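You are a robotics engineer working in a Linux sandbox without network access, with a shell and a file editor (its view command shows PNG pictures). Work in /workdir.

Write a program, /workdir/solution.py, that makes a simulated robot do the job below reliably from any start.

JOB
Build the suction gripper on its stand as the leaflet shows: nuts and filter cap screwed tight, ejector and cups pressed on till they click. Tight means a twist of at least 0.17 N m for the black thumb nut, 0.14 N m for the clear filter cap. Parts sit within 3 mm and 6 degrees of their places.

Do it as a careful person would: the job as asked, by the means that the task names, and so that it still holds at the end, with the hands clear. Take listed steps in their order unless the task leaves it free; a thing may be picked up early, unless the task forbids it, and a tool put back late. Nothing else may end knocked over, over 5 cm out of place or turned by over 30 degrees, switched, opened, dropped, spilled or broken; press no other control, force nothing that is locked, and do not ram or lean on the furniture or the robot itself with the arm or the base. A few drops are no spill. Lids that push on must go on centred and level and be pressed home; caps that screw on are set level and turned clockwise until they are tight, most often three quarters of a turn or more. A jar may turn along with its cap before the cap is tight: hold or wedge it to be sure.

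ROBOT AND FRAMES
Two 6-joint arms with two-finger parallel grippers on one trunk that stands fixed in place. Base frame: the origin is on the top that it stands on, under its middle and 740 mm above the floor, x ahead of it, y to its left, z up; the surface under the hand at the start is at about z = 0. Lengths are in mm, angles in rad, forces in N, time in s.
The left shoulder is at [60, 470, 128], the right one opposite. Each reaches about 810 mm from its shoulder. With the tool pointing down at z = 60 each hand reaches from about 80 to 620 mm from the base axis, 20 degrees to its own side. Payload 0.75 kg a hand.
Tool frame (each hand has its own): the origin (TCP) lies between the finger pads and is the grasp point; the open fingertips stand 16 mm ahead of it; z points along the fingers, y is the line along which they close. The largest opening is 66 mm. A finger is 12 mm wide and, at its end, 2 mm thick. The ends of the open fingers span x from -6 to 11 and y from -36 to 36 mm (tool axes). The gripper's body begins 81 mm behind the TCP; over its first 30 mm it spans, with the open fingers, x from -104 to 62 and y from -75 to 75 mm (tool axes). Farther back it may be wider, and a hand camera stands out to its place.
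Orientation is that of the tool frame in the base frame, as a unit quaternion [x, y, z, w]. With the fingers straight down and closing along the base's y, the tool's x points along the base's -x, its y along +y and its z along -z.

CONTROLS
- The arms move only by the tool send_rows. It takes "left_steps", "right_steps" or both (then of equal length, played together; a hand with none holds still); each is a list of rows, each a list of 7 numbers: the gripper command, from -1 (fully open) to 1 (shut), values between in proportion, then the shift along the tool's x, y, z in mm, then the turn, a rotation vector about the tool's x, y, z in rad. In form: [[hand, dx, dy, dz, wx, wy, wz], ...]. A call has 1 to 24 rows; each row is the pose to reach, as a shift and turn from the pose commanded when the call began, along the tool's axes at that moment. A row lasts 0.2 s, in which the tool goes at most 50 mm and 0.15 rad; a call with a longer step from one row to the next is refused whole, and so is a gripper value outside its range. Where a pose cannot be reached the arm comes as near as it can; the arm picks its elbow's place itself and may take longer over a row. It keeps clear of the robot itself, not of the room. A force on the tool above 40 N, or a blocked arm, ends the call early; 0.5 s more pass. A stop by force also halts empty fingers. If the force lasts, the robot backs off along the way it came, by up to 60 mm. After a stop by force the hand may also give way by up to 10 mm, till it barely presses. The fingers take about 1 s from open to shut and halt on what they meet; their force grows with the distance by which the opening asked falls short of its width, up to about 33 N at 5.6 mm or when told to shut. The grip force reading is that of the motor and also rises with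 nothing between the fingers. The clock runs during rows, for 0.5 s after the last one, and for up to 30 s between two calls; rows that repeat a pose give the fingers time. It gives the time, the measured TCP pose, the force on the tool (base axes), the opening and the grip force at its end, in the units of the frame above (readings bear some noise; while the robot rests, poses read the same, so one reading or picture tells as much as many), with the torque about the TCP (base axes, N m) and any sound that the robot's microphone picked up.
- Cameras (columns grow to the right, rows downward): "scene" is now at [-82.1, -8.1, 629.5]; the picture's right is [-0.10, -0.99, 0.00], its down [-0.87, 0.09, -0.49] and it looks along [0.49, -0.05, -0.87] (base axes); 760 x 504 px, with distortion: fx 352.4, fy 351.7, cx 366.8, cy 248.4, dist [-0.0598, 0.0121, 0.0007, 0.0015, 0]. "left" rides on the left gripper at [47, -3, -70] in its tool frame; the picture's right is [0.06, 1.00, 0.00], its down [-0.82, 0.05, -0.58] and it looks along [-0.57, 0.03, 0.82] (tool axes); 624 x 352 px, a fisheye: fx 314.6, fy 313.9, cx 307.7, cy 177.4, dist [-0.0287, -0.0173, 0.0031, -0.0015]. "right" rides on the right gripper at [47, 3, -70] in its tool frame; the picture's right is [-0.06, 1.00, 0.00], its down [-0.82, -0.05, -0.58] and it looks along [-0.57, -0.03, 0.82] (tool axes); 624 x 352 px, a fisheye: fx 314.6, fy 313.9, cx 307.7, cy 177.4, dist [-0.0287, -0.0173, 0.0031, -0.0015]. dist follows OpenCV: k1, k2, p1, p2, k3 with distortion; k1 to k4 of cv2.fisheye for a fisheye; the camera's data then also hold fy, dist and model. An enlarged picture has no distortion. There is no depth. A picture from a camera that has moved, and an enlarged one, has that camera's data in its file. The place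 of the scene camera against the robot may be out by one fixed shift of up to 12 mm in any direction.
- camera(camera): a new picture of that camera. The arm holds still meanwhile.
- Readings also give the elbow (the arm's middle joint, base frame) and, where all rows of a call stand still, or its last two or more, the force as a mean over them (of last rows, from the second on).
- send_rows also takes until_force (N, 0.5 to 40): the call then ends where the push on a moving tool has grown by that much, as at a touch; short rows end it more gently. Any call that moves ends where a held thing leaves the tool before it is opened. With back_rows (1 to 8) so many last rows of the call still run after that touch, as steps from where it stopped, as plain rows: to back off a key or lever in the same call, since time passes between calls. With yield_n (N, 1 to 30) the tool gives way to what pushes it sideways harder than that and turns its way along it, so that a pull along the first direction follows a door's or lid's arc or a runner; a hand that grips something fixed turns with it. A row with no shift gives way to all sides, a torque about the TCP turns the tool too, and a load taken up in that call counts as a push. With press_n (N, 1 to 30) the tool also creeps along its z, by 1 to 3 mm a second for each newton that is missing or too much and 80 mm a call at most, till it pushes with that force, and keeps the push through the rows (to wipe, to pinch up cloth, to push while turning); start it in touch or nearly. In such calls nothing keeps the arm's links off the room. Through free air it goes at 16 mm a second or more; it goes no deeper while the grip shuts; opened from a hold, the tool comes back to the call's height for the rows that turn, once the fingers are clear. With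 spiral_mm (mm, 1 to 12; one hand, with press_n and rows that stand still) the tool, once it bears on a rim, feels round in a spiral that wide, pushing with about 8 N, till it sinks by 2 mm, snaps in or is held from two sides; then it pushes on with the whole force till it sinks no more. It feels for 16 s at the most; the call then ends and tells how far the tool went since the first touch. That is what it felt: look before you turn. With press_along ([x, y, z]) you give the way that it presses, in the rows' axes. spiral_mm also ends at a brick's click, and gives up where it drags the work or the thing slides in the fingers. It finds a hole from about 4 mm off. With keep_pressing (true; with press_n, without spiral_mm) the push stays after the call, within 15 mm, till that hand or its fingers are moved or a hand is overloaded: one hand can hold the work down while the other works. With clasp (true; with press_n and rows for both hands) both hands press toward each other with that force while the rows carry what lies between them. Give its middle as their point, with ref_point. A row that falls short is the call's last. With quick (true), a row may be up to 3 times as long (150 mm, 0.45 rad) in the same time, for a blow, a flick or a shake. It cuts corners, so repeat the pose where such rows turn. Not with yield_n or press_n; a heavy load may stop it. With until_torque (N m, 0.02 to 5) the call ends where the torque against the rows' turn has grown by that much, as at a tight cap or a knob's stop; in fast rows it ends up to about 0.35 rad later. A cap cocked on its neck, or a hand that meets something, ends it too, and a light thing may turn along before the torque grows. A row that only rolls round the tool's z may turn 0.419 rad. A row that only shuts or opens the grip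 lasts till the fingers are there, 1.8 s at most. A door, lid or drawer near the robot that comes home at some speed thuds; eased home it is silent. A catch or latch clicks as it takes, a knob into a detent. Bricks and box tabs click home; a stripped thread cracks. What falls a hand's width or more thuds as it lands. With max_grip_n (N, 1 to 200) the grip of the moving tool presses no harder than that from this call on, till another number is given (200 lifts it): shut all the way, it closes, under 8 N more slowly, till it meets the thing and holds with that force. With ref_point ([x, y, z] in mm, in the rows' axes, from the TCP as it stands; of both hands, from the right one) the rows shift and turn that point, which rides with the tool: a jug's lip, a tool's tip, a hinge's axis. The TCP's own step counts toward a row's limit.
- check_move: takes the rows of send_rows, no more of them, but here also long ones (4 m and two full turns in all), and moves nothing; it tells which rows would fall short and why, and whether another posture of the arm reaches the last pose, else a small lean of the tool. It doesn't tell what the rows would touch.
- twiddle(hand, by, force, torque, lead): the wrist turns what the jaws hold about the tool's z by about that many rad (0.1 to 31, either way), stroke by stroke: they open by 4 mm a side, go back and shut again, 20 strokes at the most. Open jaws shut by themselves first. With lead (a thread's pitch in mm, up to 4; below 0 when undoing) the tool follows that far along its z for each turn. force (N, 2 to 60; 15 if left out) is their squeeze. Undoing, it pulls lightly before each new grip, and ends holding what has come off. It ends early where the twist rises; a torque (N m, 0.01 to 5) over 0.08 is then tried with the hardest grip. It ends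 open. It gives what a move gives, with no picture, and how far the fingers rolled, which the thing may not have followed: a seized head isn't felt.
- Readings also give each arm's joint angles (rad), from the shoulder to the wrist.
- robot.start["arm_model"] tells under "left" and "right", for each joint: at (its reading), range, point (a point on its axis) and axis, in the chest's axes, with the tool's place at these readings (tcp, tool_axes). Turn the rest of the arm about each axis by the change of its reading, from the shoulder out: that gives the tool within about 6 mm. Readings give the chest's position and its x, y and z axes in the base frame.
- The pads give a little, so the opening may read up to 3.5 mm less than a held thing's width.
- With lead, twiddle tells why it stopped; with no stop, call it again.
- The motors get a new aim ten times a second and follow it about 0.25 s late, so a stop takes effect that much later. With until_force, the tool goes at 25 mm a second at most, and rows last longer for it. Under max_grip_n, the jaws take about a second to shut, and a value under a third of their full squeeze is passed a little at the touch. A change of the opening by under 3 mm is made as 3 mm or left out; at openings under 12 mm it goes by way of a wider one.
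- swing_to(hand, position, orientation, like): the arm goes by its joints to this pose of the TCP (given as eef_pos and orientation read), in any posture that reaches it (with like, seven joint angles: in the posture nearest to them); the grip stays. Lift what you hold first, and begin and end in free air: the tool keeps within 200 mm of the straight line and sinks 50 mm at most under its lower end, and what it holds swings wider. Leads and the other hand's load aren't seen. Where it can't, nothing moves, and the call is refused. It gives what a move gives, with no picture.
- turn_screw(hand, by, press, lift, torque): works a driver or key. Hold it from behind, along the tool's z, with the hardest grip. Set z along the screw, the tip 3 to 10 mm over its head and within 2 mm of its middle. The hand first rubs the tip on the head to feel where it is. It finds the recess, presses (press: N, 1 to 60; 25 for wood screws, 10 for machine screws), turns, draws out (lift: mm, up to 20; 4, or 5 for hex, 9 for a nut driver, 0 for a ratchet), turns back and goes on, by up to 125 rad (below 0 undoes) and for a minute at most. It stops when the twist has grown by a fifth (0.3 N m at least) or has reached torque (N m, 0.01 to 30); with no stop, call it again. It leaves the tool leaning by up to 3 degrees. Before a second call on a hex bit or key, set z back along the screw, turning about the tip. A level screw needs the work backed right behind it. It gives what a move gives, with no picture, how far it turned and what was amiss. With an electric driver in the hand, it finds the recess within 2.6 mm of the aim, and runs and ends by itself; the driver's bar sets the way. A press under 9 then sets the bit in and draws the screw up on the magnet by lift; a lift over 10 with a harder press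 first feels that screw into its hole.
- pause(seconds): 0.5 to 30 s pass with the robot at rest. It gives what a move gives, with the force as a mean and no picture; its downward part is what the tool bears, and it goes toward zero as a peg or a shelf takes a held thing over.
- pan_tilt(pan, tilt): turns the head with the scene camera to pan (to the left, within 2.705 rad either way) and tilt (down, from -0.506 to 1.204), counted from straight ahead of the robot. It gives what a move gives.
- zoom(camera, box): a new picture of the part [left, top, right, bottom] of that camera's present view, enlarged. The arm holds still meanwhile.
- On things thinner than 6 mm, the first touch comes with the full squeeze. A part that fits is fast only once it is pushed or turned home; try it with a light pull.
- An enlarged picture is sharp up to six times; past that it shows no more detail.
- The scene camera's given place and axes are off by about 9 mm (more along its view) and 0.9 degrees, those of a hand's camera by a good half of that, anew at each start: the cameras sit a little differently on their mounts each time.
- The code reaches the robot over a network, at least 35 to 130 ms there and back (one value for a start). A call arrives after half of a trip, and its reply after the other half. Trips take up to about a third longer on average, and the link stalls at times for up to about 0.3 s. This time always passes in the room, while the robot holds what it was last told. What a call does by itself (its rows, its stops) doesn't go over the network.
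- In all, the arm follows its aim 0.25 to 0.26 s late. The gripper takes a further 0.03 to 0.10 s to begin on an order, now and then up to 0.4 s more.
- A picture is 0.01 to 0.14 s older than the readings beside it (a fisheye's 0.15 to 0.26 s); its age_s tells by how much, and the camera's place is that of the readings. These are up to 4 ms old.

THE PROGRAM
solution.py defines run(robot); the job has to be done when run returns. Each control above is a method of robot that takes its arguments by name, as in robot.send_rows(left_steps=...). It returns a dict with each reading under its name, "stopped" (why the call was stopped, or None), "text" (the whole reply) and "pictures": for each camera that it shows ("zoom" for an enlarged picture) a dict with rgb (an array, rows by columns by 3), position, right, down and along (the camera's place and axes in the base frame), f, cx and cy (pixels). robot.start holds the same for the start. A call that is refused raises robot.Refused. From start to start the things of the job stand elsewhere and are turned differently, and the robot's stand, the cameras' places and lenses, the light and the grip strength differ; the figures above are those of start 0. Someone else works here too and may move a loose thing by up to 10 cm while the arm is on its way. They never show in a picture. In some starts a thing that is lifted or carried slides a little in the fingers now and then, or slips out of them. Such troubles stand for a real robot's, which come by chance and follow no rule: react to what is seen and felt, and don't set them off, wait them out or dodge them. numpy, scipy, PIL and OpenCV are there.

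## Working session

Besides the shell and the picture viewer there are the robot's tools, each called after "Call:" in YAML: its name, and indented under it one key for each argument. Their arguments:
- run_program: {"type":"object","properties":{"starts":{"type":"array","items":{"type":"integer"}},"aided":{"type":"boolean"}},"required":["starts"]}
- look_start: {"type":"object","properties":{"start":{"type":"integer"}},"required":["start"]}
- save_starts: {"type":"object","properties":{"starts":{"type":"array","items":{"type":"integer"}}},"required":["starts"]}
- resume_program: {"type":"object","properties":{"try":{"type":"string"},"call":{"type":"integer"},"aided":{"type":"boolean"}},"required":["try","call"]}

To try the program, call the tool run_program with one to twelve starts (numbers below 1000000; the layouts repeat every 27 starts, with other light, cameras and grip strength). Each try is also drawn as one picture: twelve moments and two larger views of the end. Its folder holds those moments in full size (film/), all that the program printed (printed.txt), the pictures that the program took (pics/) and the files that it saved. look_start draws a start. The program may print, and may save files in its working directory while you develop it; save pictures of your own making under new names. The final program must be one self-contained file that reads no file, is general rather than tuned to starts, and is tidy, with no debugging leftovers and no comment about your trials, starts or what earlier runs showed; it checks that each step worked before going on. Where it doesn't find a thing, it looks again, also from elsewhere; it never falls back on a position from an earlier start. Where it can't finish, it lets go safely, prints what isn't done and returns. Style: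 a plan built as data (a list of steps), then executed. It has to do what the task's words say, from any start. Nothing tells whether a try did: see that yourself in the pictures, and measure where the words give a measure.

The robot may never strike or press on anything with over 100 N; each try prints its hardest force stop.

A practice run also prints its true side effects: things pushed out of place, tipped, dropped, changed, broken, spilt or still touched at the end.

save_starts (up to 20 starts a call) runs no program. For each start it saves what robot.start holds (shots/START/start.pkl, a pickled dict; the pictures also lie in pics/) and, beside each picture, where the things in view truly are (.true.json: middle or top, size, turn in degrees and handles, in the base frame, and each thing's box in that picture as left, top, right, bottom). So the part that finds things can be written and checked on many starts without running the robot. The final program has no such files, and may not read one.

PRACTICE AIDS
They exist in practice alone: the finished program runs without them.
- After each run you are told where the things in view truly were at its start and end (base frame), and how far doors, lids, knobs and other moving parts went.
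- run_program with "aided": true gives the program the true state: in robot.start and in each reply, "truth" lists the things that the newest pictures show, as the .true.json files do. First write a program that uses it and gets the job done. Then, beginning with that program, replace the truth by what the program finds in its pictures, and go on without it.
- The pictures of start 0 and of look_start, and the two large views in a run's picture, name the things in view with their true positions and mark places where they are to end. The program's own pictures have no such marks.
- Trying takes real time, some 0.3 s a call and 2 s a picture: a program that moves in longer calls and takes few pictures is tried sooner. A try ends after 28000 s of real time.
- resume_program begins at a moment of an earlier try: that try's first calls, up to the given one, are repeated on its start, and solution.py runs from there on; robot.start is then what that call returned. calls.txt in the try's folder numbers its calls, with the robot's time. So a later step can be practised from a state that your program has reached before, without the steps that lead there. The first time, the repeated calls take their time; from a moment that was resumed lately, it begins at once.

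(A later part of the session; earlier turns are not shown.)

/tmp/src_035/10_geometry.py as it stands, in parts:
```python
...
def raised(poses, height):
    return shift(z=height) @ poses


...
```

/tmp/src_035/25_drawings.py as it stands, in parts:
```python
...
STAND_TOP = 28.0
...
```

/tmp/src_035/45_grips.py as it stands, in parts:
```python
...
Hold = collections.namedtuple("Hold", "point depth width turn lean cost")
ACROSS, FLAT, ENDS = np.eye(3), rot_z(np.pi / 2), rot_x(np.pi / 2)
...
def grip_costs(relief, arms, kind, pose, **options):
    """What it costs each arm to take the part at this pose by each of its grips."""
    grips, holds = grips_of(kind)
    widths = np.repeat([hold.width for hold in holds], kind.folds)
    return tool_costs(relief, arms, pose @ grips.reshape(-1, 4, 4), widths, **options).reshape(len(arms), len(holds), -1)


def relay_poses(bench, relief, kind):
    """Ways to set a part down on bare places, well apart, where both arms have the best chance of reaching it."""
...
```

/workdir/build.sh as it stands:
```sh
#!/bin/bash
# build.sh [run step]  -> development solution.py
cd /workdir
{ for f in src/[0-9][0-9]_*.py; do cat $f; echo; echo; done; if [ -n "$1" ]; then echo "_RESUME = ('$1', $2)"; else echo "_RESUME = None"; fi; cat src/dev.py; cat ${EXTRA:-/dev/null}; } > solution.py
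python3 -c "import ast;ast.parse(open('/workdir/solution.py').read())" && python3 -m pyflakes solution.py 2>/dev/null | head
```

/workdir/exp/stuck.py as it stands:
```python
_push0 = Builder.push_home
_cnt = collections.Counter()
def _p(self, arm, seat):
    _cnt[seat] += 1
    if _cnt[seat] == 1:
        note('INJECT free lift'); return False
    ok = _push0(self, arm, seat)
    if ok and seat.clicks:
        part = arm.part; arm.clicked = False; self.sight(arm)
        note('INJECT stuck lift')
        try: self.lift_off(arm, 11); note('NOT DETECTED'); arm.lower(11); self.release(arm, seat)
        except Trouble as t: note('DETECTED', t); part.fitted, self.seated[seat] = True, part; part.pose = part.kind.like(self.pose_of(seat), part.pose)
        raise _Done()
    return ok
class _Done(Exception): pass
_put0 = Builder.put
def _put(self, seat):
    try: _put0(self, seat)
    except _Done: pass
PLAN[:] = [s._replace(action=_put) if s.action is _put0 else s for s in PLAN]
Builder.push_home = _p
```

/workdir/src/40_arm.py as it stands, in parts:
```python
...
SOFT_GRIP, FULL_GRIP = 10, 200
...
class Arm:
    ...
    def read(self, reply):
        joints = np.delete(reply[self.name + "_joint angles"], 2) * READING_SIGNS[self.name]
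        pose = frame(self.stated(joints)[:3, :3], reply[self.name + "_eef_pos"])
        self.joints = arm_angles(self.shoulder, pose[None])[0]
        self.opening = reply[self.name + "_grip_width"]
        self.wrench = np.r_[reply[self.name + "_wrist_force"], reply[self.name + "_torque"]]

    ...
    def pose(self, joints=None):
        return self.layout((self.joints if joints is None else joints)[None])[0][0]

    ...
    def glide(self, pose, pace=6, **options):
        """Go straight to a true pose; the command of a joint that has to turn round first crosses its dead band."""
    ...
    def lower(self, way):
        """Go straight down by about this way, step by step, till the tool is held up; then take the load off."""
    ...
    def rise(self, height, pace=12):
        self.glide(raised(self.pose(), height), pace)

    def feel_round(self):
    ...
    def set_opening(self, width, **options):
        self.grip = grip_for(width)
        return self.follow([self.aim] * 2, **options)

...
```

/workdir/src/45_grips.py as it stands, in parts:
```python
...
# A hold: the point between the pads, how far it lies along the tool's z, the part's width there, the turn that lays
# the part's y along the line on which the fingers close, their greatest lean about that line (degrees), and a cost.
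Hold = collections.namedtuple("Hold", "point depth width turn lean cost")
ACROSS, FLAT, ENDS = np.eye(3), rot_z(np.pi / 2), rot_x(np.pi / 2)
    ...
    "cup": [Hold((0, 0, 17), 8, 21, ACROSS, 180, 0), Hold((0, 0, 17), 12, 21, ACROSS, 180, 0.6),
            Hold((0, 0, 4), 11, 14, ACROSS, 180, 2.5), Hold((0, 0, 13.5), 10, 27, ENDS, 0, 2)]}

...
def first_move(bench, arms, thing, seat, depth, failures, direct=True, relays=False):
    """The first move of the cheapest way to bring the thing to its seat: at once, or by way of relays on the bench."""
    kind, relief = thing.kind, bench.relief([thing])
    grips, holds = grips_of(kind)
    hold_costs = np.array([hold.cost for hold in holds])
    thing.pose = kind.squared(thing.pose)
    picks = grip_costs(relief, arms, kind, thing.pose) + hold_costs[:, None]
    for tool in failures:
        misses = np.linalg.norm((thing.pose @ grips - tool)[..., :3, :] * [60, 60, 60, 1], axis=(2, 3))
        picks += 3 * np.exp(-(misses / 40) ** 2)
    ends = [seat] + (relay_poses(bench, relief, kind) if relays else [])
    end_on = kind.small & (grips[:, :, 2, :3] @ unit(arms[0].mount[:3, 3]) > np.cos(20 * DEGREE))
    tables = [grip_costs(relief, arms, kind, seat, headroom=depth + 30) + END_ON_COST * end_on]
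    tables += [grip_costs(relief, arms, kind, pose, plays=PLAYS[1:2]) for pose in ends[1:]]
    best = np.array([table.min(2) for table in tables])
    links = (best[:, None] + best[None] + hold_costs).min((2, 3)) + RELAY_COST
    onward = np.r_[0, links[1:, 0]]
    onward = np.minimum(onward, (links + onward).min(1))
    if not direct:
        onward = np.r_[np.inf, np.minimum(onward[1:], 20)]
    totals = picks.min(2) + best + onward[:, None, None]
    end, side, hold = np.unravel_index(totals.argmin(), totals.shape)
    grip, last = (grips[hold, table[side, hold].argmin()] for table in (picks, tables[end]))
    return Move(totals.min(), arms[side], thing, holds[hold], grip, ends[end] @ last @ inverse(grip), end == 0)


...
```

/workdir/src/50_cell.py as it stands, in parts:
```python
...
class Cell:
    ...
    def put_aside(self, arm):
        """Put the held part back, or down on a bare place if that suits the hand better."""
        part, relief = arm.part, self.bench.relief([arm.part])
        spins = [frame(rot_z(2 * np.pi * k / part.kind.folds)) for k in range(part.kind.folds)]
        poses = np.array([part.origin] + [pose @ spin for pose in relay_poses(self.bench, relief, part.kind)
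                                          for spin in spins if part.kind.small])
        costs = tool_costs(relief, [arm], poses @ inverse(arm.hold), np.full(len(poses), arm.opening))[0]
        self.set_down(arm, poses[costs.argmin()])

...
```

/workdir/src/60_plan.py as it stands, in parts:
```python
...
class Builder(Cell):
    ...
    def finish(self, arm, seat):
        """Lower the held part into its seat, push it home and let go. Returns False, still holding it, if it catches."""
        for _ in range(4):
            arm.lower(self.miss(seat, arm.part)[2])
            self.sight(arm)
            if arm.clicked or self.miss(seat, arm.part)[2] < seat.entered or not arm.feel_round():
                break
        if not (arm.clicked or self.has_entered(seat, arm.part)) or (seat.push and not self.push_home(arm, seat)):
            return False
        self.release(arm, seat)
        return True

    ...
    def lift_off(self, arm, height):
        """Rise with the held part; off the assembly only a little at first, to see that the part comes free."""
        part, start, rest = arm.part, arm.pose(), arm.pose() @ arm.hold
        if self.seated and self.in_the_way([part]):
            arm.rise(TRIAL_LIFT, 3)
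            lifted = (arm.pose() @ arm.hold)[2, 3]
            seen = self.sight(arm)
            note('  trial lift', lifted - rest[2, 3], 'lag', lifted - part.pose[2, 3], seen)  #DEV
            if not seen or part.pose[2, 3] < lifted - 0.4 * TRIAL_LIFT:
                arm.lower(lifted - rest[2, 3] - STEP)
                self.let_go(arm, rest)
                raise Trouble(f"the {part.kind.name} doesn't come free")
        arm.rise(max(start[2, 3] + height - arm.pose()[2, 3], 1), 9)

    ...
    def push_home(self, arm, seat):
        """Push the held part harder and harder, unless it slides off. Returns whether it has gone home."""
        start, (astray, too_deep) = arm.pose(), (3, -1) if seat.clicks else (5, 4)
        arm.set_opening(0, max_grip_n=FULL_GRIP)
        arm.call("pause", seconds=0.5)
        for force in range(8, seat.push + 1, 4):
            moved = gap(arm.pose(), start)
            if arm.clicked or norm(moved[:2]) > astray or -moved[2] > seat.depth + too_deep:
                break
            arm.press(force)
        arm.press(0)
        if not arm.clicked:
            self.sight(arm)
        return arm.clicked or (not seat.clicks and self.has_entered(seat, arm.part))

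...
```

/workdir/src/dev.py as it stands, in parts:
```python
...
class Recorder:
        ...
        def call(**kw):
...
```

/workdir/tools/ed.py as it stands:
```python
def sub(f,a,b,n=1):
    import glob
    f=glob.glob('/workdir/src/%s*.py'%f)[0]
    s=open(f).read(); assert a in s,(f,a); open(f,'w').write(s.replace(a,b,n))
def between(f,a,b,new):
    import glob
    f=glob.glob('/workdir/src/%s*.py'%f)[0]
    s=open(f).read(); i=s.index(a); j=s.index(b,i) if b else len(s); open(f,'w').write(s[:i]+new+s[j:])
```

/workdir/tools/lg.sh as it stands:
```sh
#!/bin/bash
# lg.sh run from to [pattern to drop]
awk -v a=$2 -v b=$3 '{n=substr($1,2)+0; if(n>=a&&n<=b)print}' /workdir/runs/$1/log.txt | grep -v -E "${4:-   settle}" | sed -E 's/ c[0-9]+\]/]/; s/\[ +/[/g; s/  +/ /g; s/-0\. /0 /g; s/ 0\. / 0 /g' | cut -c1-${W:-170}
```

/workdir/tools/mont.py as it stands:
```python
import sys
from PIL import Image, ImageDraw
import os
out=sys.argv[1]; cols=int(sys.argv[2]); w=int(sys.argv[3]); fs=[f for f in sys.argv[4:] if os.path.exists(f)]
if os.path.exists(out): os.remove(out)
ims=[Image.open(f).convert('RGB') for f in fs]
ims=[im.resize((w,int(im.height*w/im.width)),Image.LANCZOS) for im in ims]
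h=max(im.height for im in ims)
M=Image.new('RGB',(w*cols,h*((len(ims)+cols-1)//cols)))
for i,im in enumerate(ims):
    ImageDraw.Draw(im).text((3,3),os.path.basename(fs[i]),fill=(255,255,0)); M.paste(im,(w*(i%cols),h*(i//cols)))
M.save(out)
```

```bash
cd /workdir; tools/lg.sh 036_start55 821 826 "localise"; tools/lg.sh 036_start55 858 892 "localise|settle"; tools/lg.sh 036_start55 919 961 "localise|settle" | cut -c1-130; cat tools/rr.py
```

```text
[821 1420s] follow cup 0.98 [98.2] 17.70
[821 1420s] line up [-0.3 -0.5 13.6 -0.1 -0.1 0 ] TRUE+0.3,-1.6,-0.1/t0~0
[822 1422s] lower 4.50 [0.9 -0.3 -4.6 -0.1 0.1 0 ] [-0.1 0 1.4]
[823 1423s] lower 9.00 [0.4 0.8 -6.1 0.2 0.1 0.1] [-1.3 -1.3 3.4]
[824 1425s] lower 13.50 [0.2 2.3 -8. 0.6 -0.1 0.3] [0.2 -0.5 3.8]
[825 1426s] STOPPED send_rows stopped in row 3 (right hand): the held thing left the tool; the commanded pose is now the measured one
[825 1426s] TEXT send_rows stopped in row 3 (right hand): the held thing left the tool; the commanded pose is now the measured one
[825 1426s] TROUBLE the cup slipped out of the fingers 
[858 1477s] follow cup 1.00 [99.2] 19.70
[858 1477s] line up [0.5 0.4 14.3 0.1 0 0 ] TRUE-0.5,-0.4,-1.9/t1~0
[859 1479s] lower 4.50 [-0.5 -0.3 -4.3 0 0.1 0.1] [0.7 -0.5 1.2]
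[860 1480s] lower 9.00 [-0.4 -0.2 -6. 0.1 0 0.1] [0.7 1. 5.1]
[861 1482s] lower 13.50 [0.1 -1.2 -8.3 -0.4 -0.3 0.1] [1.1 -0.2 8.8]
[862 1483s] lower 18.00 [0.3 -0.3 -14. -0.3 -0.2 0.3] [0.8 1.5 5.6]
[863 1485s] lower 22.50 [0.7 -0.6 -14.4 -0.5 -0.3 0.4] [0.6 1.6 10.4]
[865 1486s] held cup [66.6 51.4] [0.2 0.1 6.4 1.7 4.1 0 ] TRUE+0.5,-1.5,+0.0/t4~4
[865 1486s] seen cup [0.5 0.2 5.5 1.4 3.7 0 ] TRUE-0.4,-0.8,+0.0/t4~4
[865 1486s] INJECT free lift
[867 1489s] follow cup 0.99 [98.3] 17.40
[867 1489s] seen cup [-1.2 1.6 11.4 2.1 3.3 0 ] TRUE+1.4,-1.0,+0.2/t4~3
[867 1489s] trial lift 6.78 lag 0.91 True
[869 1491s] follow cup 0.95 [95.6] 17.40
[869 1491s] line up [-0.1 -0.1 23.9 1.9 4. 0 ] TRUE-0.9,-0.4,+0.6/t4~4
[873 1498s] follow cup 0.91 [90.1] 17.40
[873 1498s] line up [0.1 -0.4 17.3 -0.6 -0.5 0 ] TRUE-0.1,+0.4,+0.2/t1~0
[874 1500s] lower 4.50 [-1.4 1. -8.1 0.4 0.3 0.1] [-0.5 1.9 0.1]
[875 1501s] lower 9.00 [-0.9 0.9 -9.3 0.5 0.4 0.1] [0.1 2.6 2.9]
[876 1502s] lower 13.50 [-0.6 0 -11.2 0.2 0.2 0.1] [0.8 2.6 7.5]
[877 1504s] lower 18.00 [1.1 -1.2 -13.2 -0.4 -0.2 0.2] [0.7 -0.2 7.4]
[878 1505s] lower 22.50 [2. -1.9 -15.6 -0.6 -0.4 0.1] [0.8 0.9 8.8]
[879 1507s] lower 27.00 [3. -2.5 -18.3 -1. -0.6 0.4] [2.8 0.3 9.3]
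[880 1508s] lower 31.50 [1.7 -1.9 -28.7 -0.4 -0.2 0.5] [1.3 -0.1 6. ]
[882 1510s] held cup [65.8 39.8] [1.4 0.2 16.4 8.7 14.7 -0.1] TRUE+0.6,-0.9,-0.1/t16~16
[882 1510s] seen cup [-0.1 0.1 5.1 7.8 13.9 0 ] TRUE-0.2,-0.2,-0.1/t16~16
[884 1513s] follow cup 0.44 [82.3 82.3 82.3] [1. -0.6 -0.5 -2.6 -4.2 0.2] 12.50
[884 1513s] seen cup [-0.1 0.9 5.4 6.2 9. 0 ] TRUE+0.9,-0.4,+4.3/t11~11
[884 1513s] trial lift 5.33 lag 4.97 True
[885 1515s] lower 4.50 [1.4 -2. 0.3 -0.6 -0.3 0.1] [2.6 -1.3 -5.1]
[886 1517s] lower 9.00 [1.3 -1.7 -2. -0.7 -0.4 0.1] [0.8 1.4 -3.6]
[887 1518s] lower 13.50 [1.1 -1.4 -3.3 -0.9 -0.5 0.1] [0.3 1.5 0.1]
[888 1519s] lower 18.00 [0.8 -2.1 -4.4 -1.1 -0.6 0 ] [-1.7 4.3 3.4]
[889 1520s] lower 22.50 [2.2 -2.5 -6.2 -1.6 -0.9 0 ] [0.9 3.4 3.3]
[892 1525s] TROUBLE the cup doesn't come free 
[919 1561s] follow cup 0.97 [96.7] 19.70
[919 1561s] line up [0.2 0.5 14.2 0 -0.1 0 ] TRUE+0.7,-0.5,+0.3/t0~0
[920 1562s] lower 4.50 [-0.3 -0.3 -3.9 0.1 0.1 0.1] [0.3 -0.3 0.9]
[921 1564s] lower 9.00 [-0.5 -0.5 -6.7 0 0 0. ] [1.5 0 3.3]
[922 1565s] lower 13.50 [-0.1 -0.8 -8.7 -0.3 -0.1 0 ] [0. 1. 8.7]
[923 1566s] lower 18.00 [0.3 -1.5 -13.8 -0.3 -0.2 -0.1] [0.7 0.6 8.3]
[924 1568s] lower 22.50 [1. -1.7 -15.1 -0.4 -0.5 -0.2] [2. 0.4 8.6]
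[926 1569s] held cup [56.2 64.2] [2.3 -0.5 10.8 -0.2 20. -0.1] TRUE-0.5,-1.1,-4.3/t10~19
[926 1569s] seen cup [-1.2 -1.8 10.6 -0.5 19.3 0 ] TRUE-1.4,-0.4,-4.3/t10~19
[927 1575s] circle cup 1 -2.70 [0.6 1.4 5.8]
[929 1577s] lower 4.50 [0.2 -0.2 -0.1 -0.2 -0.1 0.1] [-0.4 1.2 7.9]
[931 1578s] follow cup 0.48 [96.9] [-0.4 -0.4 1.6 -1.1 0.9 -0.4] 16.50
[931 1578s] seen cup [-1.5 -1.9 9.5 -1.2 20.2 0 ] TRUE-1.3,-0.3,-4.2/t12~20
[932 1584s] circle cup 1 -2.10 [1.6 -0.1 8.7]
[934 1586s] lower 4.50 [0.1 -0.3 0 -0.1 0 0 ] [-1.3 2. 7.6]
[936 1587s] follow cup 0.52 [96.9] [-0.5 -0.3 1. -0.3 0.7 0.7] 16.20
[936 1587s] seen cup [-1.3 -2.3 8.2 -1.8 20.7 0 ] TRUE-0.6,-0.1,-2.8/t16~20
[938 1590s] sketch lost 0.68 [70.9 70.9 70.9]
[938 1590s] held cup [60.6 52.9] [-0.9 -0.2 -0.3 0 1.4 -0.1] TRUE+1.4,-1.3,-3.0/t6~23
[938 1590s] seen cup [-3.8 -3.9 18.6 -2. 22.9 0 ] TRUE+0.5,-0.5,-3.0/t6~23
[938 1590s] trial lift 10.33 lag -0.08 True
[940 1592s] follow cup 0.98 [99.6] 16.20
[940 1592s] line up [-3.5 -4.6 21.6 -2.2 22.9 0 ] TRUE+0.1,+0.2,-3.0/t6~23
[940 1592s] TROUBLE the cup has turned in the fingers 
[942 1598s] move left cost 0.51 [281. 48. 130.] [0.4 1.8 -0.7 0.3 -0.3 -0.1]
[944 1598s] follow cup 0.95 [96.9] 16.20
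[946 1602s] lower 4.50 [0.7 -0.8 -1.1 -0.2 -0.2 -0.1] [1.2 0.5 6. ]
[950 1607s] refind cup [0.16, 0.36] [12.2 -13.9 0 2. -1.6 -1. ] TRUE+0.3,+4.4,-31.6/t88~20
[950 1607s] rival 0.64 [-0.3 5.4 -31.1] 1.18 TRUE+0.6,-0.9,-0.5/t88~87
[952 1615s] move left cost 2.13 [380. 430. 250.] [-1.2 2.1 -2.3 -0.2 0.2 -0.1]
[961 1615s] survey [('leaflet', 0.78, [516.0, 152.0, 132.0]), ('wide tray', 0.99, [259.0, -259.0, 9.0]), ('long tray', 0.96, [379.
[961 1615s] STEP 18 press on cup 3
[961 1615s] plan left cup inf [296. 36. 69.] final w 21 tilts [92, 180]
[961 1615s] TROUBLE there is no way to get hold of the cup 
import pickle,sys,numpy as np
run,lo,hi=sys.argv[1],int(sys.argv[2]),int(sys.argv[3]); side=sys.argv[4]
f=open(f'/workdir/runs/{run}/rec.pkl','rb'); pickle.load(f)
while True:
    try: n,name,kw,d=pickle.load(f)
    except EOFError: break
    if lo<=n<=hi and name!='zoom':
        st=kw.get(side+'_steps'); 
        print(n,name,len(st) if st else '',np.round(st[-1],2).tolist() if st else '',{k:v for k,v in kw.items() if 'steps' not in k},d['time'],d[side+'_eef_pos'],'w',d[side+'_grip_width'],'gf',d[side+'_grip_force'],'F',d[side+'_wrist_force'],d['stopped'] and d['stopped'][:60],d.get('heard',''))
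```

```bash
cd /workdir; ls runs/036_start55/dbg | awk -F_ '$1>=821 && $1<=962' | tr '\n' ' '; cd runs/036_start55/dbg; python3 /workdir/tools/mont.py /tmp/a.png 4 400 0821* 0846* 0858* 0865* 0873* 0882* 0884* 0910* 0919* 0926* 0936* 0950*
```

```text
0821_held.jpg 0838_survey.jpg 0840_cup.jpg 0843_cup.jpg 0846_cup.jpg 0848_held.jpg 0851_held.jpg 0854_held.jpg 0858_held.jpg 0865_cup.jpg 0867_held.jpg 0869_held.jpg 0873_held.jpg 0882_cup.jpg 0884_held.jpg 0902_survey.jpg 0905_cup.jpg 0907_cup.jpg 0910_cup.jpg 0912_held.jpg 0915_held.jpg 0917_held.jpg 0919_held.jpg 0926_cup.jpg 0931_held.jpg 0936_held.jpg 0938_cup.jpg 0940_held.jpg 0944_held.jpg 0950_cup.jpg 0961_survey.jpg 
```

View /tmp/a.png

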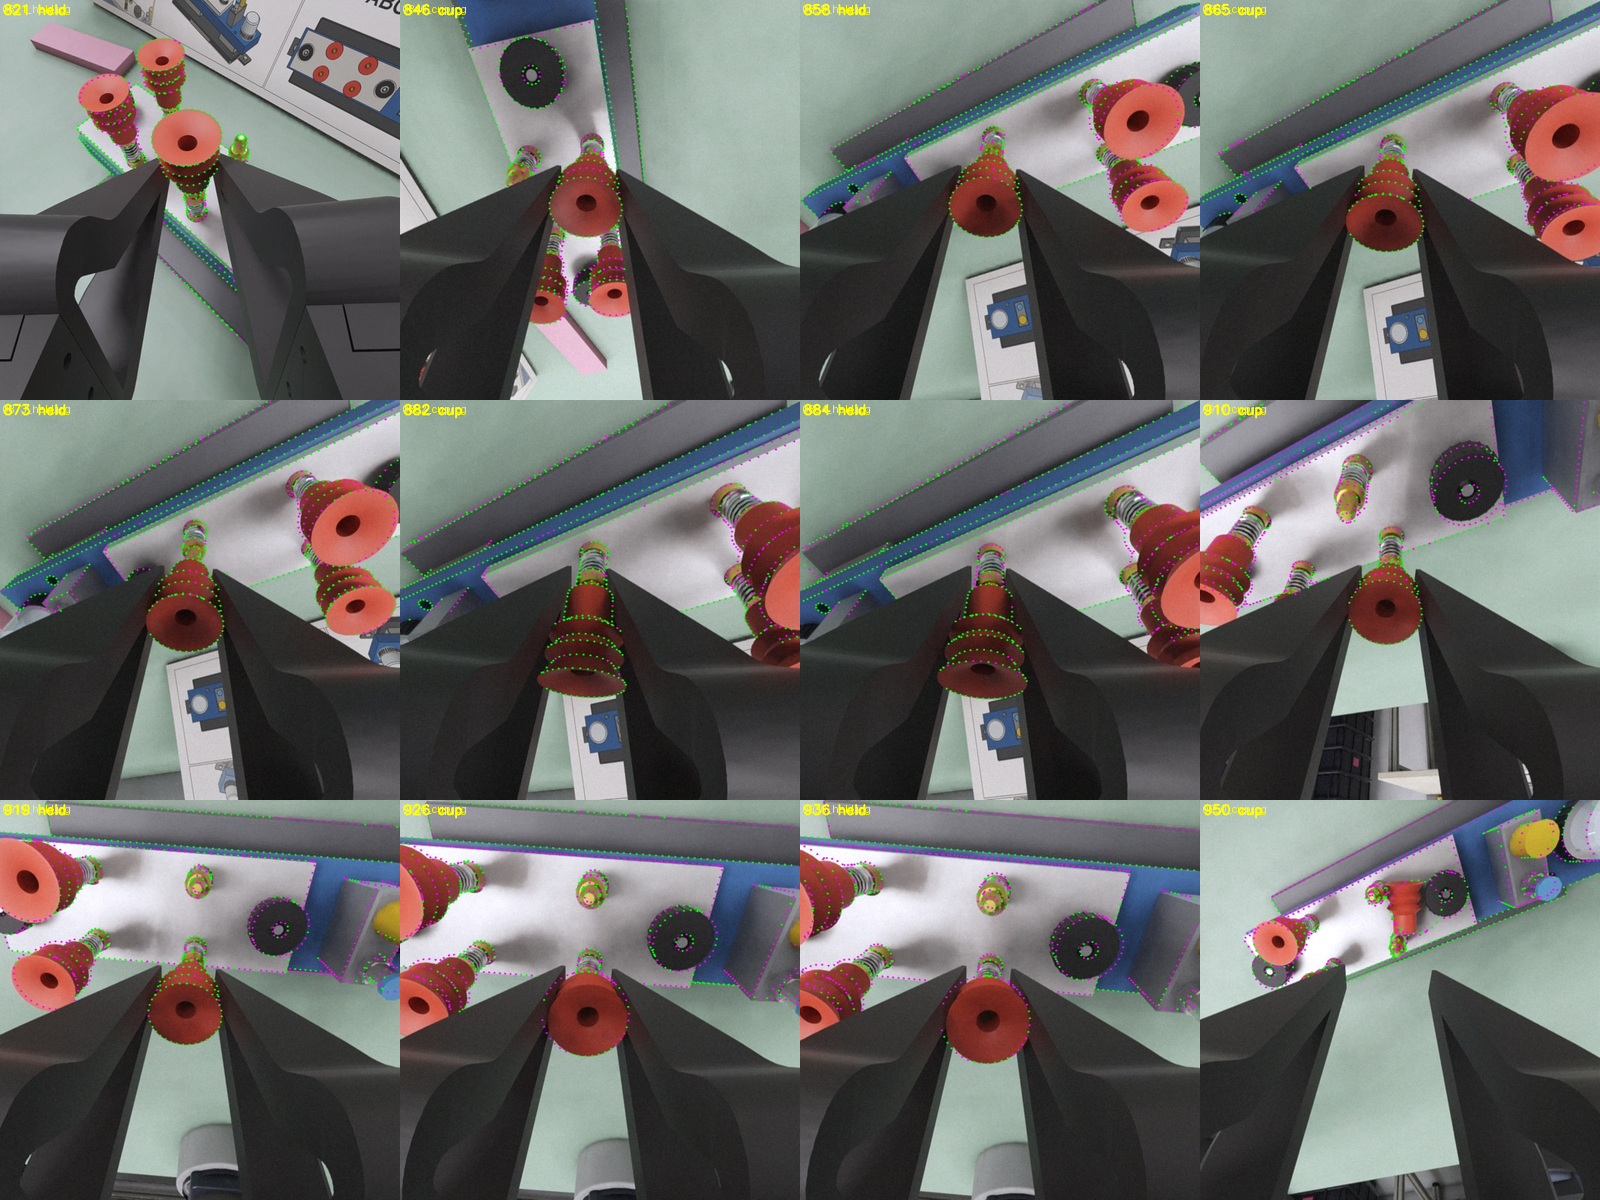

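```bash
cd /workdir; python3 tools/rr.py 036_start55 843 868 left | cut -c1-190; echo; python3 tools/rr.py 036_start55 749 767 left | cut -c1-190
```

```text
844 send_rows 8 [-0.06, -7.15, -6.02, 26.48, -0.01, 0.01, -0.01] {} 1452.3 [279.5, 52.8, 113.4] w 35.4 gf 0.1 F [-0.9, -0.3, 0.5] None 
845 send_rows 2 [1.0, 0.0, 0.0, 0.0, 0.0, 0.0, 0.0] {'max_grip_n': 10} 1454.5 [279.7, 52.3, 112.9] w 19.7 gf 9.1 F [-0.9, -0.5, 5.7] None 
847 send_rows 11 [1.0, 5.7, -0.24, -26.09, 0.02, 0.03, 0.01] {} 1457.6 [279.2, 52.5, 124.4] w 19.7 gf 8.7 F [0.6, 0.8, -2.1] None 
849 send_rows 7 [1.0, 5.7, 3.47, -43.99, -0.0, 0.0, 0.0] {} 1460.0 [278.6, 53.2, 168.9] w 19.7 gf 9.0 F [-0.8, -0.1, -1.2] None 
850 send_rows 21 [1.0, 1.84, -0.92, 37.02, -0.1, 0.01, 1.83] {} 1465.0 [282.2, 46.4, 148.2] w 19.7 gf 9.2 F [1.1, -0.1, 1.0] None 
852 send_rows 7 [1.0, -0.08, 0.16, 23.23, -0.01, 0.0, -0.01] {} 1467.4 [277.7, 44.7, 124.8] w 19.7 gf 8.6 F [0.0, 0.8, -0.1] None 
853 send_rows 9 [1.0, -1.27, 0.7, -0.42, 0.0, 0.0, -0.0] {} 1469.9 [279.6, 45.0, 124.7] w 19.7 gf 8.7 F [0.3, 0.4, 0.5] None 
855 send_rows 8 [1.0, -0.34, 0.79, 4.99, -0.0, -0.0, -0.0] {} 1472.5 [280.4, 44.2, 120.4] w 19.7 gf 9.3 F [1.7, -0.7, 1.1] None 
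856 send_rows 9 [1.0, 0.73, 0.5, 0.53, -0.0, 0.0, 0.0] {} 1475.0 [280.7, 45.9, 119.3] w 19.7 gf 8.5 F [0.7, 0.0, 0.3] None 
857 send_rows 9 [1.0, 0.33, -0.52, -0.1, -0.0, 0.0, 0.0] {} 1477.4 [280.4, 45.5, 119.7] w 19.7 gf 8.7 F [0.0, -0.3, 0.2] None 
859 send_rows 3 [1.0, -0.39, 0.51, 4.46, -0.0, -0.0, -0.0] {} 1479.1 [280.0, 45.2, 115.4] w 19.7 gf 8.5 F [0.7, -0.5, 1.2] None 
860 send_rows 3 [1.0, -0.39, 0.52, 4.46, -0.0, -0.0, -0.0] {} 1480.3 [280.1, 45.3, 113.7] w 19.7 gf 9.2 F [0.7, 1.0, 5.1] None 
861 send_rows 3 [1.0, -0.39, 0.52, 4.46, -0.0, -0.0, -0.0] {} 1481.5 [280.7, 44.4, 111.4] w 20.0 gf 9.2 F [1.1, -0.2, 8.8] None 
862 send_rows 3 [1.0, -0.39, 0.52, 4.46, -0.0, -0.0, -0.0] {} 1483.4 [281.0, 45.3, 105.7] w 17.4 gf 9.9 F [0.8, 1.5, 5.6] None 
863 send_rows 3 [1.0, -0.39, 0.52, 4.46, -0.0, -0.0, -0.0] {} 1484.7 [281.4, 45.0, 105.3] w 17.4 gf 9.6 F [0.6, 1.6, 10.4] None 
864 send_rows 2 [1.0, -0.28, -0.89, -6.28, 0.0, -0.01, -0.01] {} 1485.7 [281.4, 45.1, 105.3] w 17.4 gf 9.8 F [1.5, 0.0, 7.0] None 
866 send_rows 12 [1.0, -0.78, -4.8, -26.36, 0.02, -0.03, 0.01] {} 1489.3 [281.1, 46.3, 112.0] w 17.4 gf 9.8 F [0.4, 1.7, -8.6] None 
868 send_rows 4 [1.0, 0.71, -1.04, -9.57, 0.0, 0.0, 0.0] {} 1491.1 [280.6, 45.0, 124.2] w 17.4 gf 9.5 F [0.2, 0.9, -1.8] None 

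750 send_rows 8 [-0.06, -20.95, -4.17, 23.75, 0.01, 0.01, 0.0] {} 1301.9 [152.0, 97.3, 9.6] w 35.4 gf 0.9 F [-0.5, 1.6, 5.0] None 
751 send_rows 2 [1.0, 0.0, 0.0, 0.0, 0.0, 0.0, 0.0] {'max_grip_n': 10} 1304.4 [150.8, 96.7, 9.4] w 16.8 gf 8.6 F [-0.9, -1.3, 4.4] None 
753 send_rows 10 [1.0, 47.41, 10.83, -48.49, -0.03, 0.02, -0.02] {} 1307.4 [147.3, 94.4, 65.6] w 15.7 gf 8.3 F [-0.2, 0.7, -2.1] None 
754 send_rows 24 [1.0, 161.32, -119.14, 2.44, -0.05, -1.32, -1.19] {} 1313.0 [320.5, 101.8, 167.0] w 15.7 gf 8.3 F [-1.9, 1.8, -1.2] None 
755 send_rows 6 [1.0, 10.72, -0.98, 15.72, 0.03, -0.01, -0.01] {} 1314.8 [318.9, 101.0, 153.7] w 15.7 gf 8.2 F [0.9, -1.2, 1.8] None 
757 send_rows 8 [1.0, 10.6, 3.76, 12.45, -0.01, 0.0, 0.01] {} 1317.9 [318.6, 96.9, 137.8] w 19.7 gf 11.5 F [-0.7, 1.6, 0.0] None 
759 send_rows 8 [1.0, 3.2, -0.03, 4.31, 0.0, 0.0, -0.0] {} 1320.7 [317.8, 95.2, 133.7] w 19.7 gf 11.4 F [0.6, -0.2, 1.6] None 
760 send_rows 9 [1.0, 0.7, -0.81, 0.37, 0.0, -0.0, -0.0] {} 1323.1 [317.2, 96.2, 131.7] w 19.7 gf 12.1 F [1.1, 0.1, 0.3] None 
762 send_rows 3 [1.0, 3.39, -0.05, 3.02, -0.0, 0.0, -0.0] {} 1324.7 [317.8, 95.4, 127.8] w 19.7 gf 11.6 F [0.9, 0.5, -0.1] None 
763 send_rows 3 [1.0, 3.39, -0.05, 3.02, -0.0, 0.0, -0.0] {} 1325.9 [317.6, 95.6, 125.1] w 19.7 gf 11.4 F [0.3, 0.9, 2.9] None 
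764 send_rows 3 [1.0, 3.39, -0.05, 3.03, -0.0, 0.0, -0.0] {} 1327.1 [317.7, 95.6, 124.4] w 19.7 gf 11.5 F [0.7, 1.2, 7.3] None 
765 send_rows 2 [1.0, -4.55, 0.57, -4.32, 0.0, 0.0, 0.01] {} 1328.2 [317.6, 95.7, 124.4] w 19.7 gf 11.6 F [0.3, 1.8, 3.9] None 
767 send_rows 11 [1.0, -17.59, 2.53, -17.45, -0.02, 0.02, 0.02] {} 1331.4 [318.1, 95.5, 134.5] w 19.7 gf 11.2 F [0.2, 0.4, -1.8] None 
```

```bash
cd /workdir; python3 - <<'E'
exec(open('tools/ed.py').read())
sub('40','''        self.glide(raised(self.pose(), height), pace)
''','''        """Go straight up by this height, or at least by most of it."""
        top = raised(self.pose(), height)
        for _ in range(3):
            if self.pose()[2, 3] > top[2, 3] - max(height / 4, 2) or self.glide(top, pace)["stopped"]:
                break
''')
sub('60','''arm.rise(max(start[2, 3] + height - arm.pose()[2, 3], 1), 9)''','''arm.rise(start[2, 3] + height - arm.pose()[2, 3], 9)''')
sub('60','''        arm.set_opening(0, max_grip_n=FULL_GRIP)
        arm.call("pause", seconds=0.5)
''','''        arm.call("pause", seconds=0.5)
''')
sub('60','''        for _ in range(4):
            arm.lower(self.miss''','''        if arm.part.kind.soft:
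            arm.set_opening(0, max_grip_n=FULL_GRIP)
        for _ in range(4):
            arm.lower(self.miss''')
sub('50','''        poses = np.array([part.origin] + [pose @ spin for pose in relay_poses(self.bench, relief, part.kind)
                                          for spin in spins if part.kind.small])
''','''        poses = [pose @ spin for pose in relay_poses(self.bench, relief, part.kind) for spin in spins if part.kind.small]
        poses = np.array(poses + [part.origin] * bool(not poses or part.origin[2, 3] < STAND_TOP))
''')
sub('45','''Hold = collections.namedtuple("Hold", "point depth width turn lean cost")''','''Hold = collections.namedtuple("Hold", "point depth width turn lean cost fits", defaults=[True])''')
sub('45','''their greatest lean about that line (degrees), and a cost.
''','''their greatest lean about that line (degrees), a cost, and
# whether it is firm enough to fit the part.
''')
sub('45','''Hold((0, 0, 4), 11, 14, ACROSS, 180, 2.5)''','''Hold((0, 0, 4), 11, 14, ACROSS, 180, 2.5, False)''')
sub('45','''    tables += [grip_costs(relief, arms, kind, pose''','''    tables[0][:, [not hold.fits for hold in holds]] = np.inf
    tables += [grip_costs(relief, arms, kind, pose''')
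E
grep -h TROUBLE runs/03[1345]*/log.txt | sed 's/.*TROUBLE//' | sort | uniq -c | sort -rn | head -30;  EXTRA=exp/stuck.py ./build.sh 035_start55 15
```

```text
     27  the cup doesn't go into its seat 
     21  injected 
     15  the cup isn't where it was 
      9  the ejector isn't where it was 
      7  the filter doesn't go into its seat 
      6  the fingers didn't close on the ejector as they should 
      6  the ejector doesn't go into its seat 
      6  the cup slipped out of the fingers 
      5  the plunger slipped out of the fingers 
      5  the plunger doesn't go into its seat 
      5  the fingers didn't close on the filter as they should 
      3  the fingers didn't close on the cap as they should 
      2  the plunger isn't where it was 
      2  the nut isn't where it was 
      2  the left arm fell short: None 
      2  the filter slipped out of the fingers 
      2  the filter isn't where it was 
      2  the cap isn't where it was 
      1  the right arm fell short: stopped in row 14 (right hand): the force on the tool passed its limit at 55 N (the readings are from after the stop); the commanded pose is now the measured one 
      1  the keeper slipped out of the fingers 
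      1  the ejector slipped out of the fingers 
      1  the cup didn't get to its seat 
      1  the cap slipped out of the fingers 
      1  the cap doesn't go into its seat 
      1  row 1 steps farther than a row can; nothing moved Traceback (most recent call last):
```

Call:
resume_program:
  try: "035_start55"
  call: 565
  aided: true

```text
start 55: the program ran to its end; ended at 1752 s after 448 calls; force stops 0; side effects: none; picture: runs/037_start55/film.png
truly, at the start (base frame, mm): blue manifold middle [196.0, 223.0, 23.0], turned 52.0 degrees; keeper plate middle [351.0, 290.0, 16.0], turned -76.0 degrees; white filter middle [443.0, -279.0, 11.0], turned -1.0 degrees; brass plunger middle [203.0, 49.0, 28.0], turned -46.0 degrees; brass plunger middle [144.0, -261.0, 28.0], turned -65.0 degrees; brass plunger middle [240.0, -388.0, 28.0], turned -113.0 degrees; brass plunger middle [387.0, -455.0, 28.0], turned -2.0 degrees; black thumb nut middle [445.0, -363.0, 8.0], turned -141.0 degrees; black thumb nut middle [318.0, 7.0, 20.0], turned -126.0 degrees; clear filter cap middle [362.0, -191.0, 32.0], turned 13.0 degrees; vacuum ejector middle [525.0, -130.0, 9.0], turned 56.0 degrees; red suction cup middle [298.0, -137.0, 10.0], turned 141.0 degrees; red suction cup middle [202.0, -162.0, 10.0], turned 41.0 degrees; red suction cup middle [252.0, -111.0, 10.0], turned -159.0 degrees; red suction cup middle [158.0, -310.0, 10.0], turned 22.0 degrees; plunger holder middle [260.0, -260.0, 9.0], turned -90.0 degrees
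truly, at the end (base frame, mm): blue manifold middle [295.0, 29.0, 51.0], turned -90.0 degrees; keeper plate middle [295.0, 72.0, 55.0], turned -90.0 degrees; white filter middle [296.0, -71.0, 67.0], turned -56.0 degrees; brass plunger middle [311.0, 97.0, 64.0], turned 134.0 degrees; brass plunger middle [279.0, 97.0, 64.0], turned 87.0 degrees; brass plunger middle [279.0, 47.0, 64.0], turned 38.0 degrees; brass plunger middle [311.0, 48.0, 64.0], turned -118.0 degrees; black thumb nut middle [295.0, 11.0, 67.0], turned 98.0 degrees; black thumb nut middle [295.0, 133.0, 66.0], turned -100.0 degrees; clear filter cap middle [295.0, -72.0, 66.0], turned -91.0 degrees; vacuum ejector middle [294.0, -30.0, 69.0], turned -90.0 degrees; red suction cup middle [312.0, 47.0, 96.0], turned -55.0 degrees; red suction cup middle [279.0, 47.0, 96.0], turned -170.0 degrees; red suction cup middle [279.0, 97.0, 96.0], turned -178.0 degrees; red suction cup middle [311.0, 97.0, 96.0], turned 27.0 degrees; fittings holder middle [380.0, -260.0, 7.0], turned -90.0 degrees
The suction gripper is built.
```

```bash
cd /workdir; tools/lg.sh 037_start55 565 1100 "settle|localise|  lower|  move|follow|  press|refind|at grip|line up" | cut -c1-140
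```

```text
[565 0s] resumed left [-0.9 -1.6 -3.7 -0.2 0.6 0 ]
[565 0s] resumed right [-0.2 -0.2 -0.3 0 0. 0 ]
[565 0s] STEP 15 press in the ejector
[565 0s] plan right ejector 9.42 [524. -129. 9.] [180. 20. 9.] w 40 tilts [8, 8]
[574 1011s] shut 38.90 [-1. -1.7 -2.6 -0.3 0.3 0 ]
[575 1011s] held ejector [57.6] [0.2 0.1 0.8 -2.8 1.5 -0.4] TRUE+1.8,-0.8,+0.5/t90~92
[588 1037s] plan right ejector 4.54 [162. 0 11.] final w 40 tilts [28, 60]
[595 1052s] shut 38.90 [2.5 -0.8 0.5 0 -0.2 -0.5]
[596 1052s] held ejector [63.9] [0.6 0.7 -0.2 0.6 0.1 -0.6] TRUE+1.8,-0.9,-1.2/t90~88
[602 1065s] sketch lost 0.61 [62. 62. 62.]
[602 1065s] held ejector [60.] [0. 0.2 0 0.4 0 -0.5] TRUE+0.2,-0.5,-1.5/t2~0
[609 1072s] sketch lost 0.37 [41.2 41.2 41.2]
[609 1072s] held ejector [41.3] [-0.5 -1.1 0 0.4 1.2 0.5] TRUE+1.2,+0.5,-0.0/t0~2
[609 1072s] seen ejector [-0.9 -0.3 6.1 1.9 1.3 0.3] TRUE+0.3,+1.2,-0.0/t0~2
[609 1072s] INJECT free lift
[612 1078s] seen ejector [1.4 1.6 19.2 2.1 1.6 0.9] TRUE-0.1,+2.4,-0.1/t0~2
[612 1078s] trial lift 13.40 lag 0.36 True
[623 1092s] seen ejector [0.9 -0.3 8. 0.7 -0.3 0.3] TRUE+0.3,+1.7,+0.1/t2~0
[634 1111s] seen ejector [0.2 -1.4 6. -1.7 -7.1 2.5] TRUE+0.3,+1.7,-0.7/t10~7
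[636 1115s] seen ejector [-2.7 4.7 20.9 1.4 -8.4 2.7] TRUE+0.8,+1.1,-0.5/t10~8
[636 1115s] trial lift 15.04 lag 0.13 True
[637 1115s] held ejector [57.] [0.5 1. 0.1 0.1 -1.3 -0.7] TRUE+1.1,-0.6,-0.7/t10~9
[647 1129s] sketch lost 0.48 [49.1 54.8 54.8]
[647 1129s] held ejector [63.9] [-0.5 0.6 0.6 0 1. 0.5] TRUE+1.4,-1.0,-0.9/t1~1
[647 1129s] seen ejector [-0.1 -0.2 9. 1.2 1.2 -0.1] TRUE+0.5,-0.2,-0.9/t1~1
[658 1149s] seen ejector [-0.7 -1.8 9.4 -0.8 -0.4 2.4] TRUE-0.1,+1.4,-0.3/t1~0
[660 1152s] seen ejector [0.9 4.9 26.2 2.4 -0.3 4.4] TRUE-0.8,+1.3,-0.1/t1~2
[660 1152s] trial lift 17.00 lag 0.25 True
[672 1169s] seen ejector [-0.1 1.2 7.9 0.6 0.3 -0.2] TRUE+0.0,+1.0,-0.8/t2~0
[678 1181s] TEXT send_rows heard: snap
[680 1183s] sketch lost 0.35 [36.5 39.9 46.5]
[680 1183s] held ejector [0.] [0. 0 0. 0 0. 0.] TRUE+0.8,+0.2,-0.7/t4~1
[680 1183s] seen ejector [-0.2 1. 1.8 -0.2 -1.4 1.7] TRUE-0.1,+0.9,-0.7/t4~1
[680 1183s] INJECT stuck lift
[682 1186s] sketch lost 0.19 [40.9 54.6 58. ]
[682 1186s] held ejector [8.2] [0. 0 0. 0 0. 0.] TRUE+1.1,-0.1,-0.9/t4~1
[682 1186s] seen ejector [-0.4 1.3 10. -0.1 -1.5 1.8] TRUE+1.2,-0.3,-0.9/t4~1
[682 1186s] trial lift 8.21 lag 0.00 False
[688 1195s] DETECTED the ejector doesn't come free
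[688 1195s] STEP 16 press on cup 1
[688 1195s] plan left cup 2.59 [106. -144. 11.] final w 21 tilts [43, 45]
[697 1218s] shut 16.80 [-1.1 0.1 0.5 -0.3 0 -0.1]
[698 1218s] held cup [43.5 64.8] [0.2 0.1 1.5 -0.3 0.2 1.3] TRUE+0.9,-1.6,-0.7/t88~88
[703 1229s] held cup [66.2] [0.9 -0.5 -0.1 0.1 -0.5 0 ] TRUE+0.5,-0.8,-0.5/t0~0
[716 1246s] seen cup [0.1 -0.4 5.4 -1.7 -3.3 0 ] TRUE-0.5,+0.1,+0.0/t3~3
[716 1246s] INJECT free lift
[718 1249s] seen cup [0.7 -1.9 19.8 -2.2 -3.2 0 ] TRUE-1.1,-0.6,+0.7/t4~3
[718 1249s] trial lift 14.44 lag 0.08 True
[729 1263s] seen cup [0.4 -0.7 5.9 0.9 0.3 0 ] TRUE-0.6,-0.0,+0.5/t1~1
[734 1273s] TEXT send_rows heard: snap
[736 1275s] seen cup [-0.1 -0.2 -0.1 1.5 0.3 0 ] TRUE-1.1,-0.4,+0.5/t2~1
[736 1275s] INJECT stuck lift
[738 1278s] seen cup [0.1 -2.3 8.6 1.5 0.3 0 ] TRUE-0.4,+0.7,-0.1/t2~1
[738 1278s] trial lift 8.62 lag 0.00 False
[744 1287s] DETECTED the cup doesn't come free
[744 1287s] STEP 17 press on cup 2
[744 1287s] plan right cup 6.98 [157. -309. 10.] [160. 70. 10.] w 21 tilts [17, 17]
[751 1305s] shut 17.40 [0.3 0.8 -0.8 0.2 0.3 -0.5]
[752 1305s] held cup [44.2 72.1] [0.2 0.3 0.6 -0.2 0.6 0.6] TRUE+1.8,-1.3,-1.3/t88~87
[763 1323s] plan left cup 2.66 [152. 81. 11.] final w 21 tilts [42, 45]
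[772 1348s] shut 16.20 [0.3 0.2 0.4 -0.1 -0.5 -0.1]
[773 1348s] held cup [48.4 66.6] [0.1 -0.3 0.6 -0.1 0 -1.7] TRUE+0.8,-1.0,-1.0/t88~88
[780 1363s] held cup [65.6] [-0.2 0 0. 0.3 0.6 0 ] TRUE+1.0,-1.4,+0.1/t0~0
[788 1372s] seen cup [-0.3 -0.1 5.4 0.1 -0.1 0 ] TRUE+0.3,+0.1,+0.1/t0~0
[788 1372s] INJECT free lift
[790 1375s] seen cup [0.2 -0.6 15. 0.2 -0.2 0 ] TRUE+0.8,-0.3,+0.5/t1~0
[790 1375s] trial lift 10.14 lag 0.52 True
[803 1391s] seen cup [-0.2 -0.2 5.1 -0.8 0 0. ] TRUE+0.1,+0.1,+0.4/t1~0
[808 1401s] TEXT send_rows heard: snap
[810 1403s] seen cup [-0.2 0.1 -0.6 -0.4 0.3 0 ] TRUE+0.0,-0.2,+0.0/t0~0
[810 1403s] INJECT stuck lift
[813 1408s] seen cup [-1.9 -2.7 12. -0.8 0.5 0 ] TRUE+0.7,+0.6,+0.5/t1~0
[813 1408s] trial lift 12.54 lag 0.00 False
[819 1416s] DETECTED the cup doesn't come free
[819 1416s] STEP 18 press on cup 3
[819 1416s] plan right cup 8.93 [201. -161. 10.] [160. 70. 10.] w 27 tilts [2, 2]
[828 1440s] shut 22.60 [0.8 0.1 -0.3 -0.1 0.3 0 ]
[829 1440s] held cup [45.3 52.9] [0.3 -0.4 2.4 0.1 -0.1 -0.3] TRUE+0.9,-0.0,-1.8/t87~88
[840 1458s] plan left cup 2.64 [153. 83. 11.] final w 21 tilts [43, 45]
[848 1479s] shut 16.50 [0 0 0.5 -0.2 -0.2 -0.2]
[849 1479s] held cup [48.7 67.8] [0.3 -0.2 0.9 0 0. -0.1] TRUE+1.2,-0.5,-1.7/t88~88
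[855 1494s] held cup [68.3] [0.4 0 0 -0.1 -0.2 0 ] TRUE+0.3,-1.0,-0.9/t0~0
[863 1502s] seen cup [0.6 0.3 6.5 0.1 -4.5 0 ] TRUE-0.6,-0.3,+0.0/t4~4
[865 1506s] seen cup [0.8 -0.9 19.6 -0.3 -4.3 0 ] TRUE-0.9,-1.1,-0.0/t4~4
[865 1506s] trial lift 13.26 lag 0.18 True
[877 1520s] seen cup [0.4 0 6.1 0.1 -1.6 0 ] TRUE-0.2,+0.0,+0.4/t2~1
[877 1520s] INJECT free lift
[880 1525s] seen cup [0.9 1.4 15.4 0.2 -1.2 0 ] TRUE-0.7,-1.4,+0.1/t1~1
[880 1525s] trial lift 9.16 lag -0.18 True
[882 1527s] held cup [74.6] [0 0 0. 0.2 -0.1 0 ] TRUE-0.5,-1.6,+0.2/t2~1
[892 1540s] seen cup [0.6 -3.5 8.9 -0.5 -0.8 0 ] TRUE-1.5,-0.6,+0.6/t1~0
[893 1546s] circle cup 1 0.03 [1.2 0.1 9.4]
[894 1551s] circle cup 3 -0.03 [1.1 -1.5 9.6]
[895 1557s] circle cup 5 -0.28 [3. -4. 9.5]
[898 1562s] seen cup [1.6 -6.6 19.3 -0.2 -2. 0 ] TRUE-1.2,-0.4,+0.2/t2~1
[898 1562s] trial lift 10.84 lag 0.20 True
[913 1581s] seen cup [0.1 0.1 5.8 -0.2 -1.1 0 ] TRUE-1.0,-0.2,-0.3/t2~1
[919 1593s] TEXT send_rows heard: snap
[921 1595s] seen cup [-0.4 0.4 0.4 0.3 -0.4 0 ] TRUE-0.7,-1.3,-0.9/t1~0
[921 1595s] INJECT stuck lift
[924 1600s] seen cup [0.4 0.8 12.6 0.4 -0.3 0 ] TRUE-0.4,-0.7,-1.1/t1~0
[924 1600s] trial lift 12.21 lag 0.00 False
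[930 1608s] DETECTED the cup doesn't come free
[930 1608s] STEP 19 press on cup 4
[930 1608s] plan right cup 10.31 [296. -136. 10.] [160. -70. 10.] w 27 tilts [15, 2]
[937 1624s] shut 22.00 [-0.8 -0.5 -0.3 -0.5 0 -0.1]
[938 1624s] held cup [51.5 55.6] [-1.1 -1.1 1.8 0 0. -0.1] TRUE+3.2,-0.5,-1.9/t87~88
[950 1645s] plan right cup 3.49 [151. -80. 11.] final w 21 tilts [43, 45]
[958 1664s] shut 16.80 [0.8 1.1 -1.2 0 0.1 -0.3]
[959 1664s] held cup [48.4 68.8] [-0.4 -0.4 0.9 -0.2 0.2 0.4] TRUE+3.3,-1.3,-1.6/t88~87
[967 1681s] held cup [65.1] [-0.4 0.5 -0.1 0.4 0.2 0 ] TRUE+2.0,-0.9,-1.3/t1~0
[977 1695s] seen cup [-0.2 0.1 7. 0.9 0.7 0 ] TRUE+0.0,+0.1,-0.4/t1~1
[977 1695s] INJECT free lift
[979 1699s] seen cup [1.4 1.7 19.8 1. 0.3 0 ] TRUE+0.5,-1.4,-0.2/t1~1
[979 1699s] trial lift 13.31 lag 0.50 True
[991 1714s] seen cup [-0.2 0.2 7.1 2.2 2.3 0 ] TRUE+0.6,-0.7,-0.5/t3~3
[996 1724s] TEXT send_rows heard: snap
[998 1726s] seen cup [-0.6 0.4 0.7 2.1 3. 0 ] TRUE+0.8,-0.8,-0.1/t4~3
[998 1726s] INJECT stuck lift
[1001 1731s] seen cup [0.6 -0.1 2.7 1.2 5.6 0 ] TRUE-2.9,-0.6,+5.9/t3~5
[1001 1731s] trial lift 8.61 lag 6.59 True
[1010 1743s] DETECTED the cup doesn't come free
[1010 1743s] STEP 20 take the hands clear
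```

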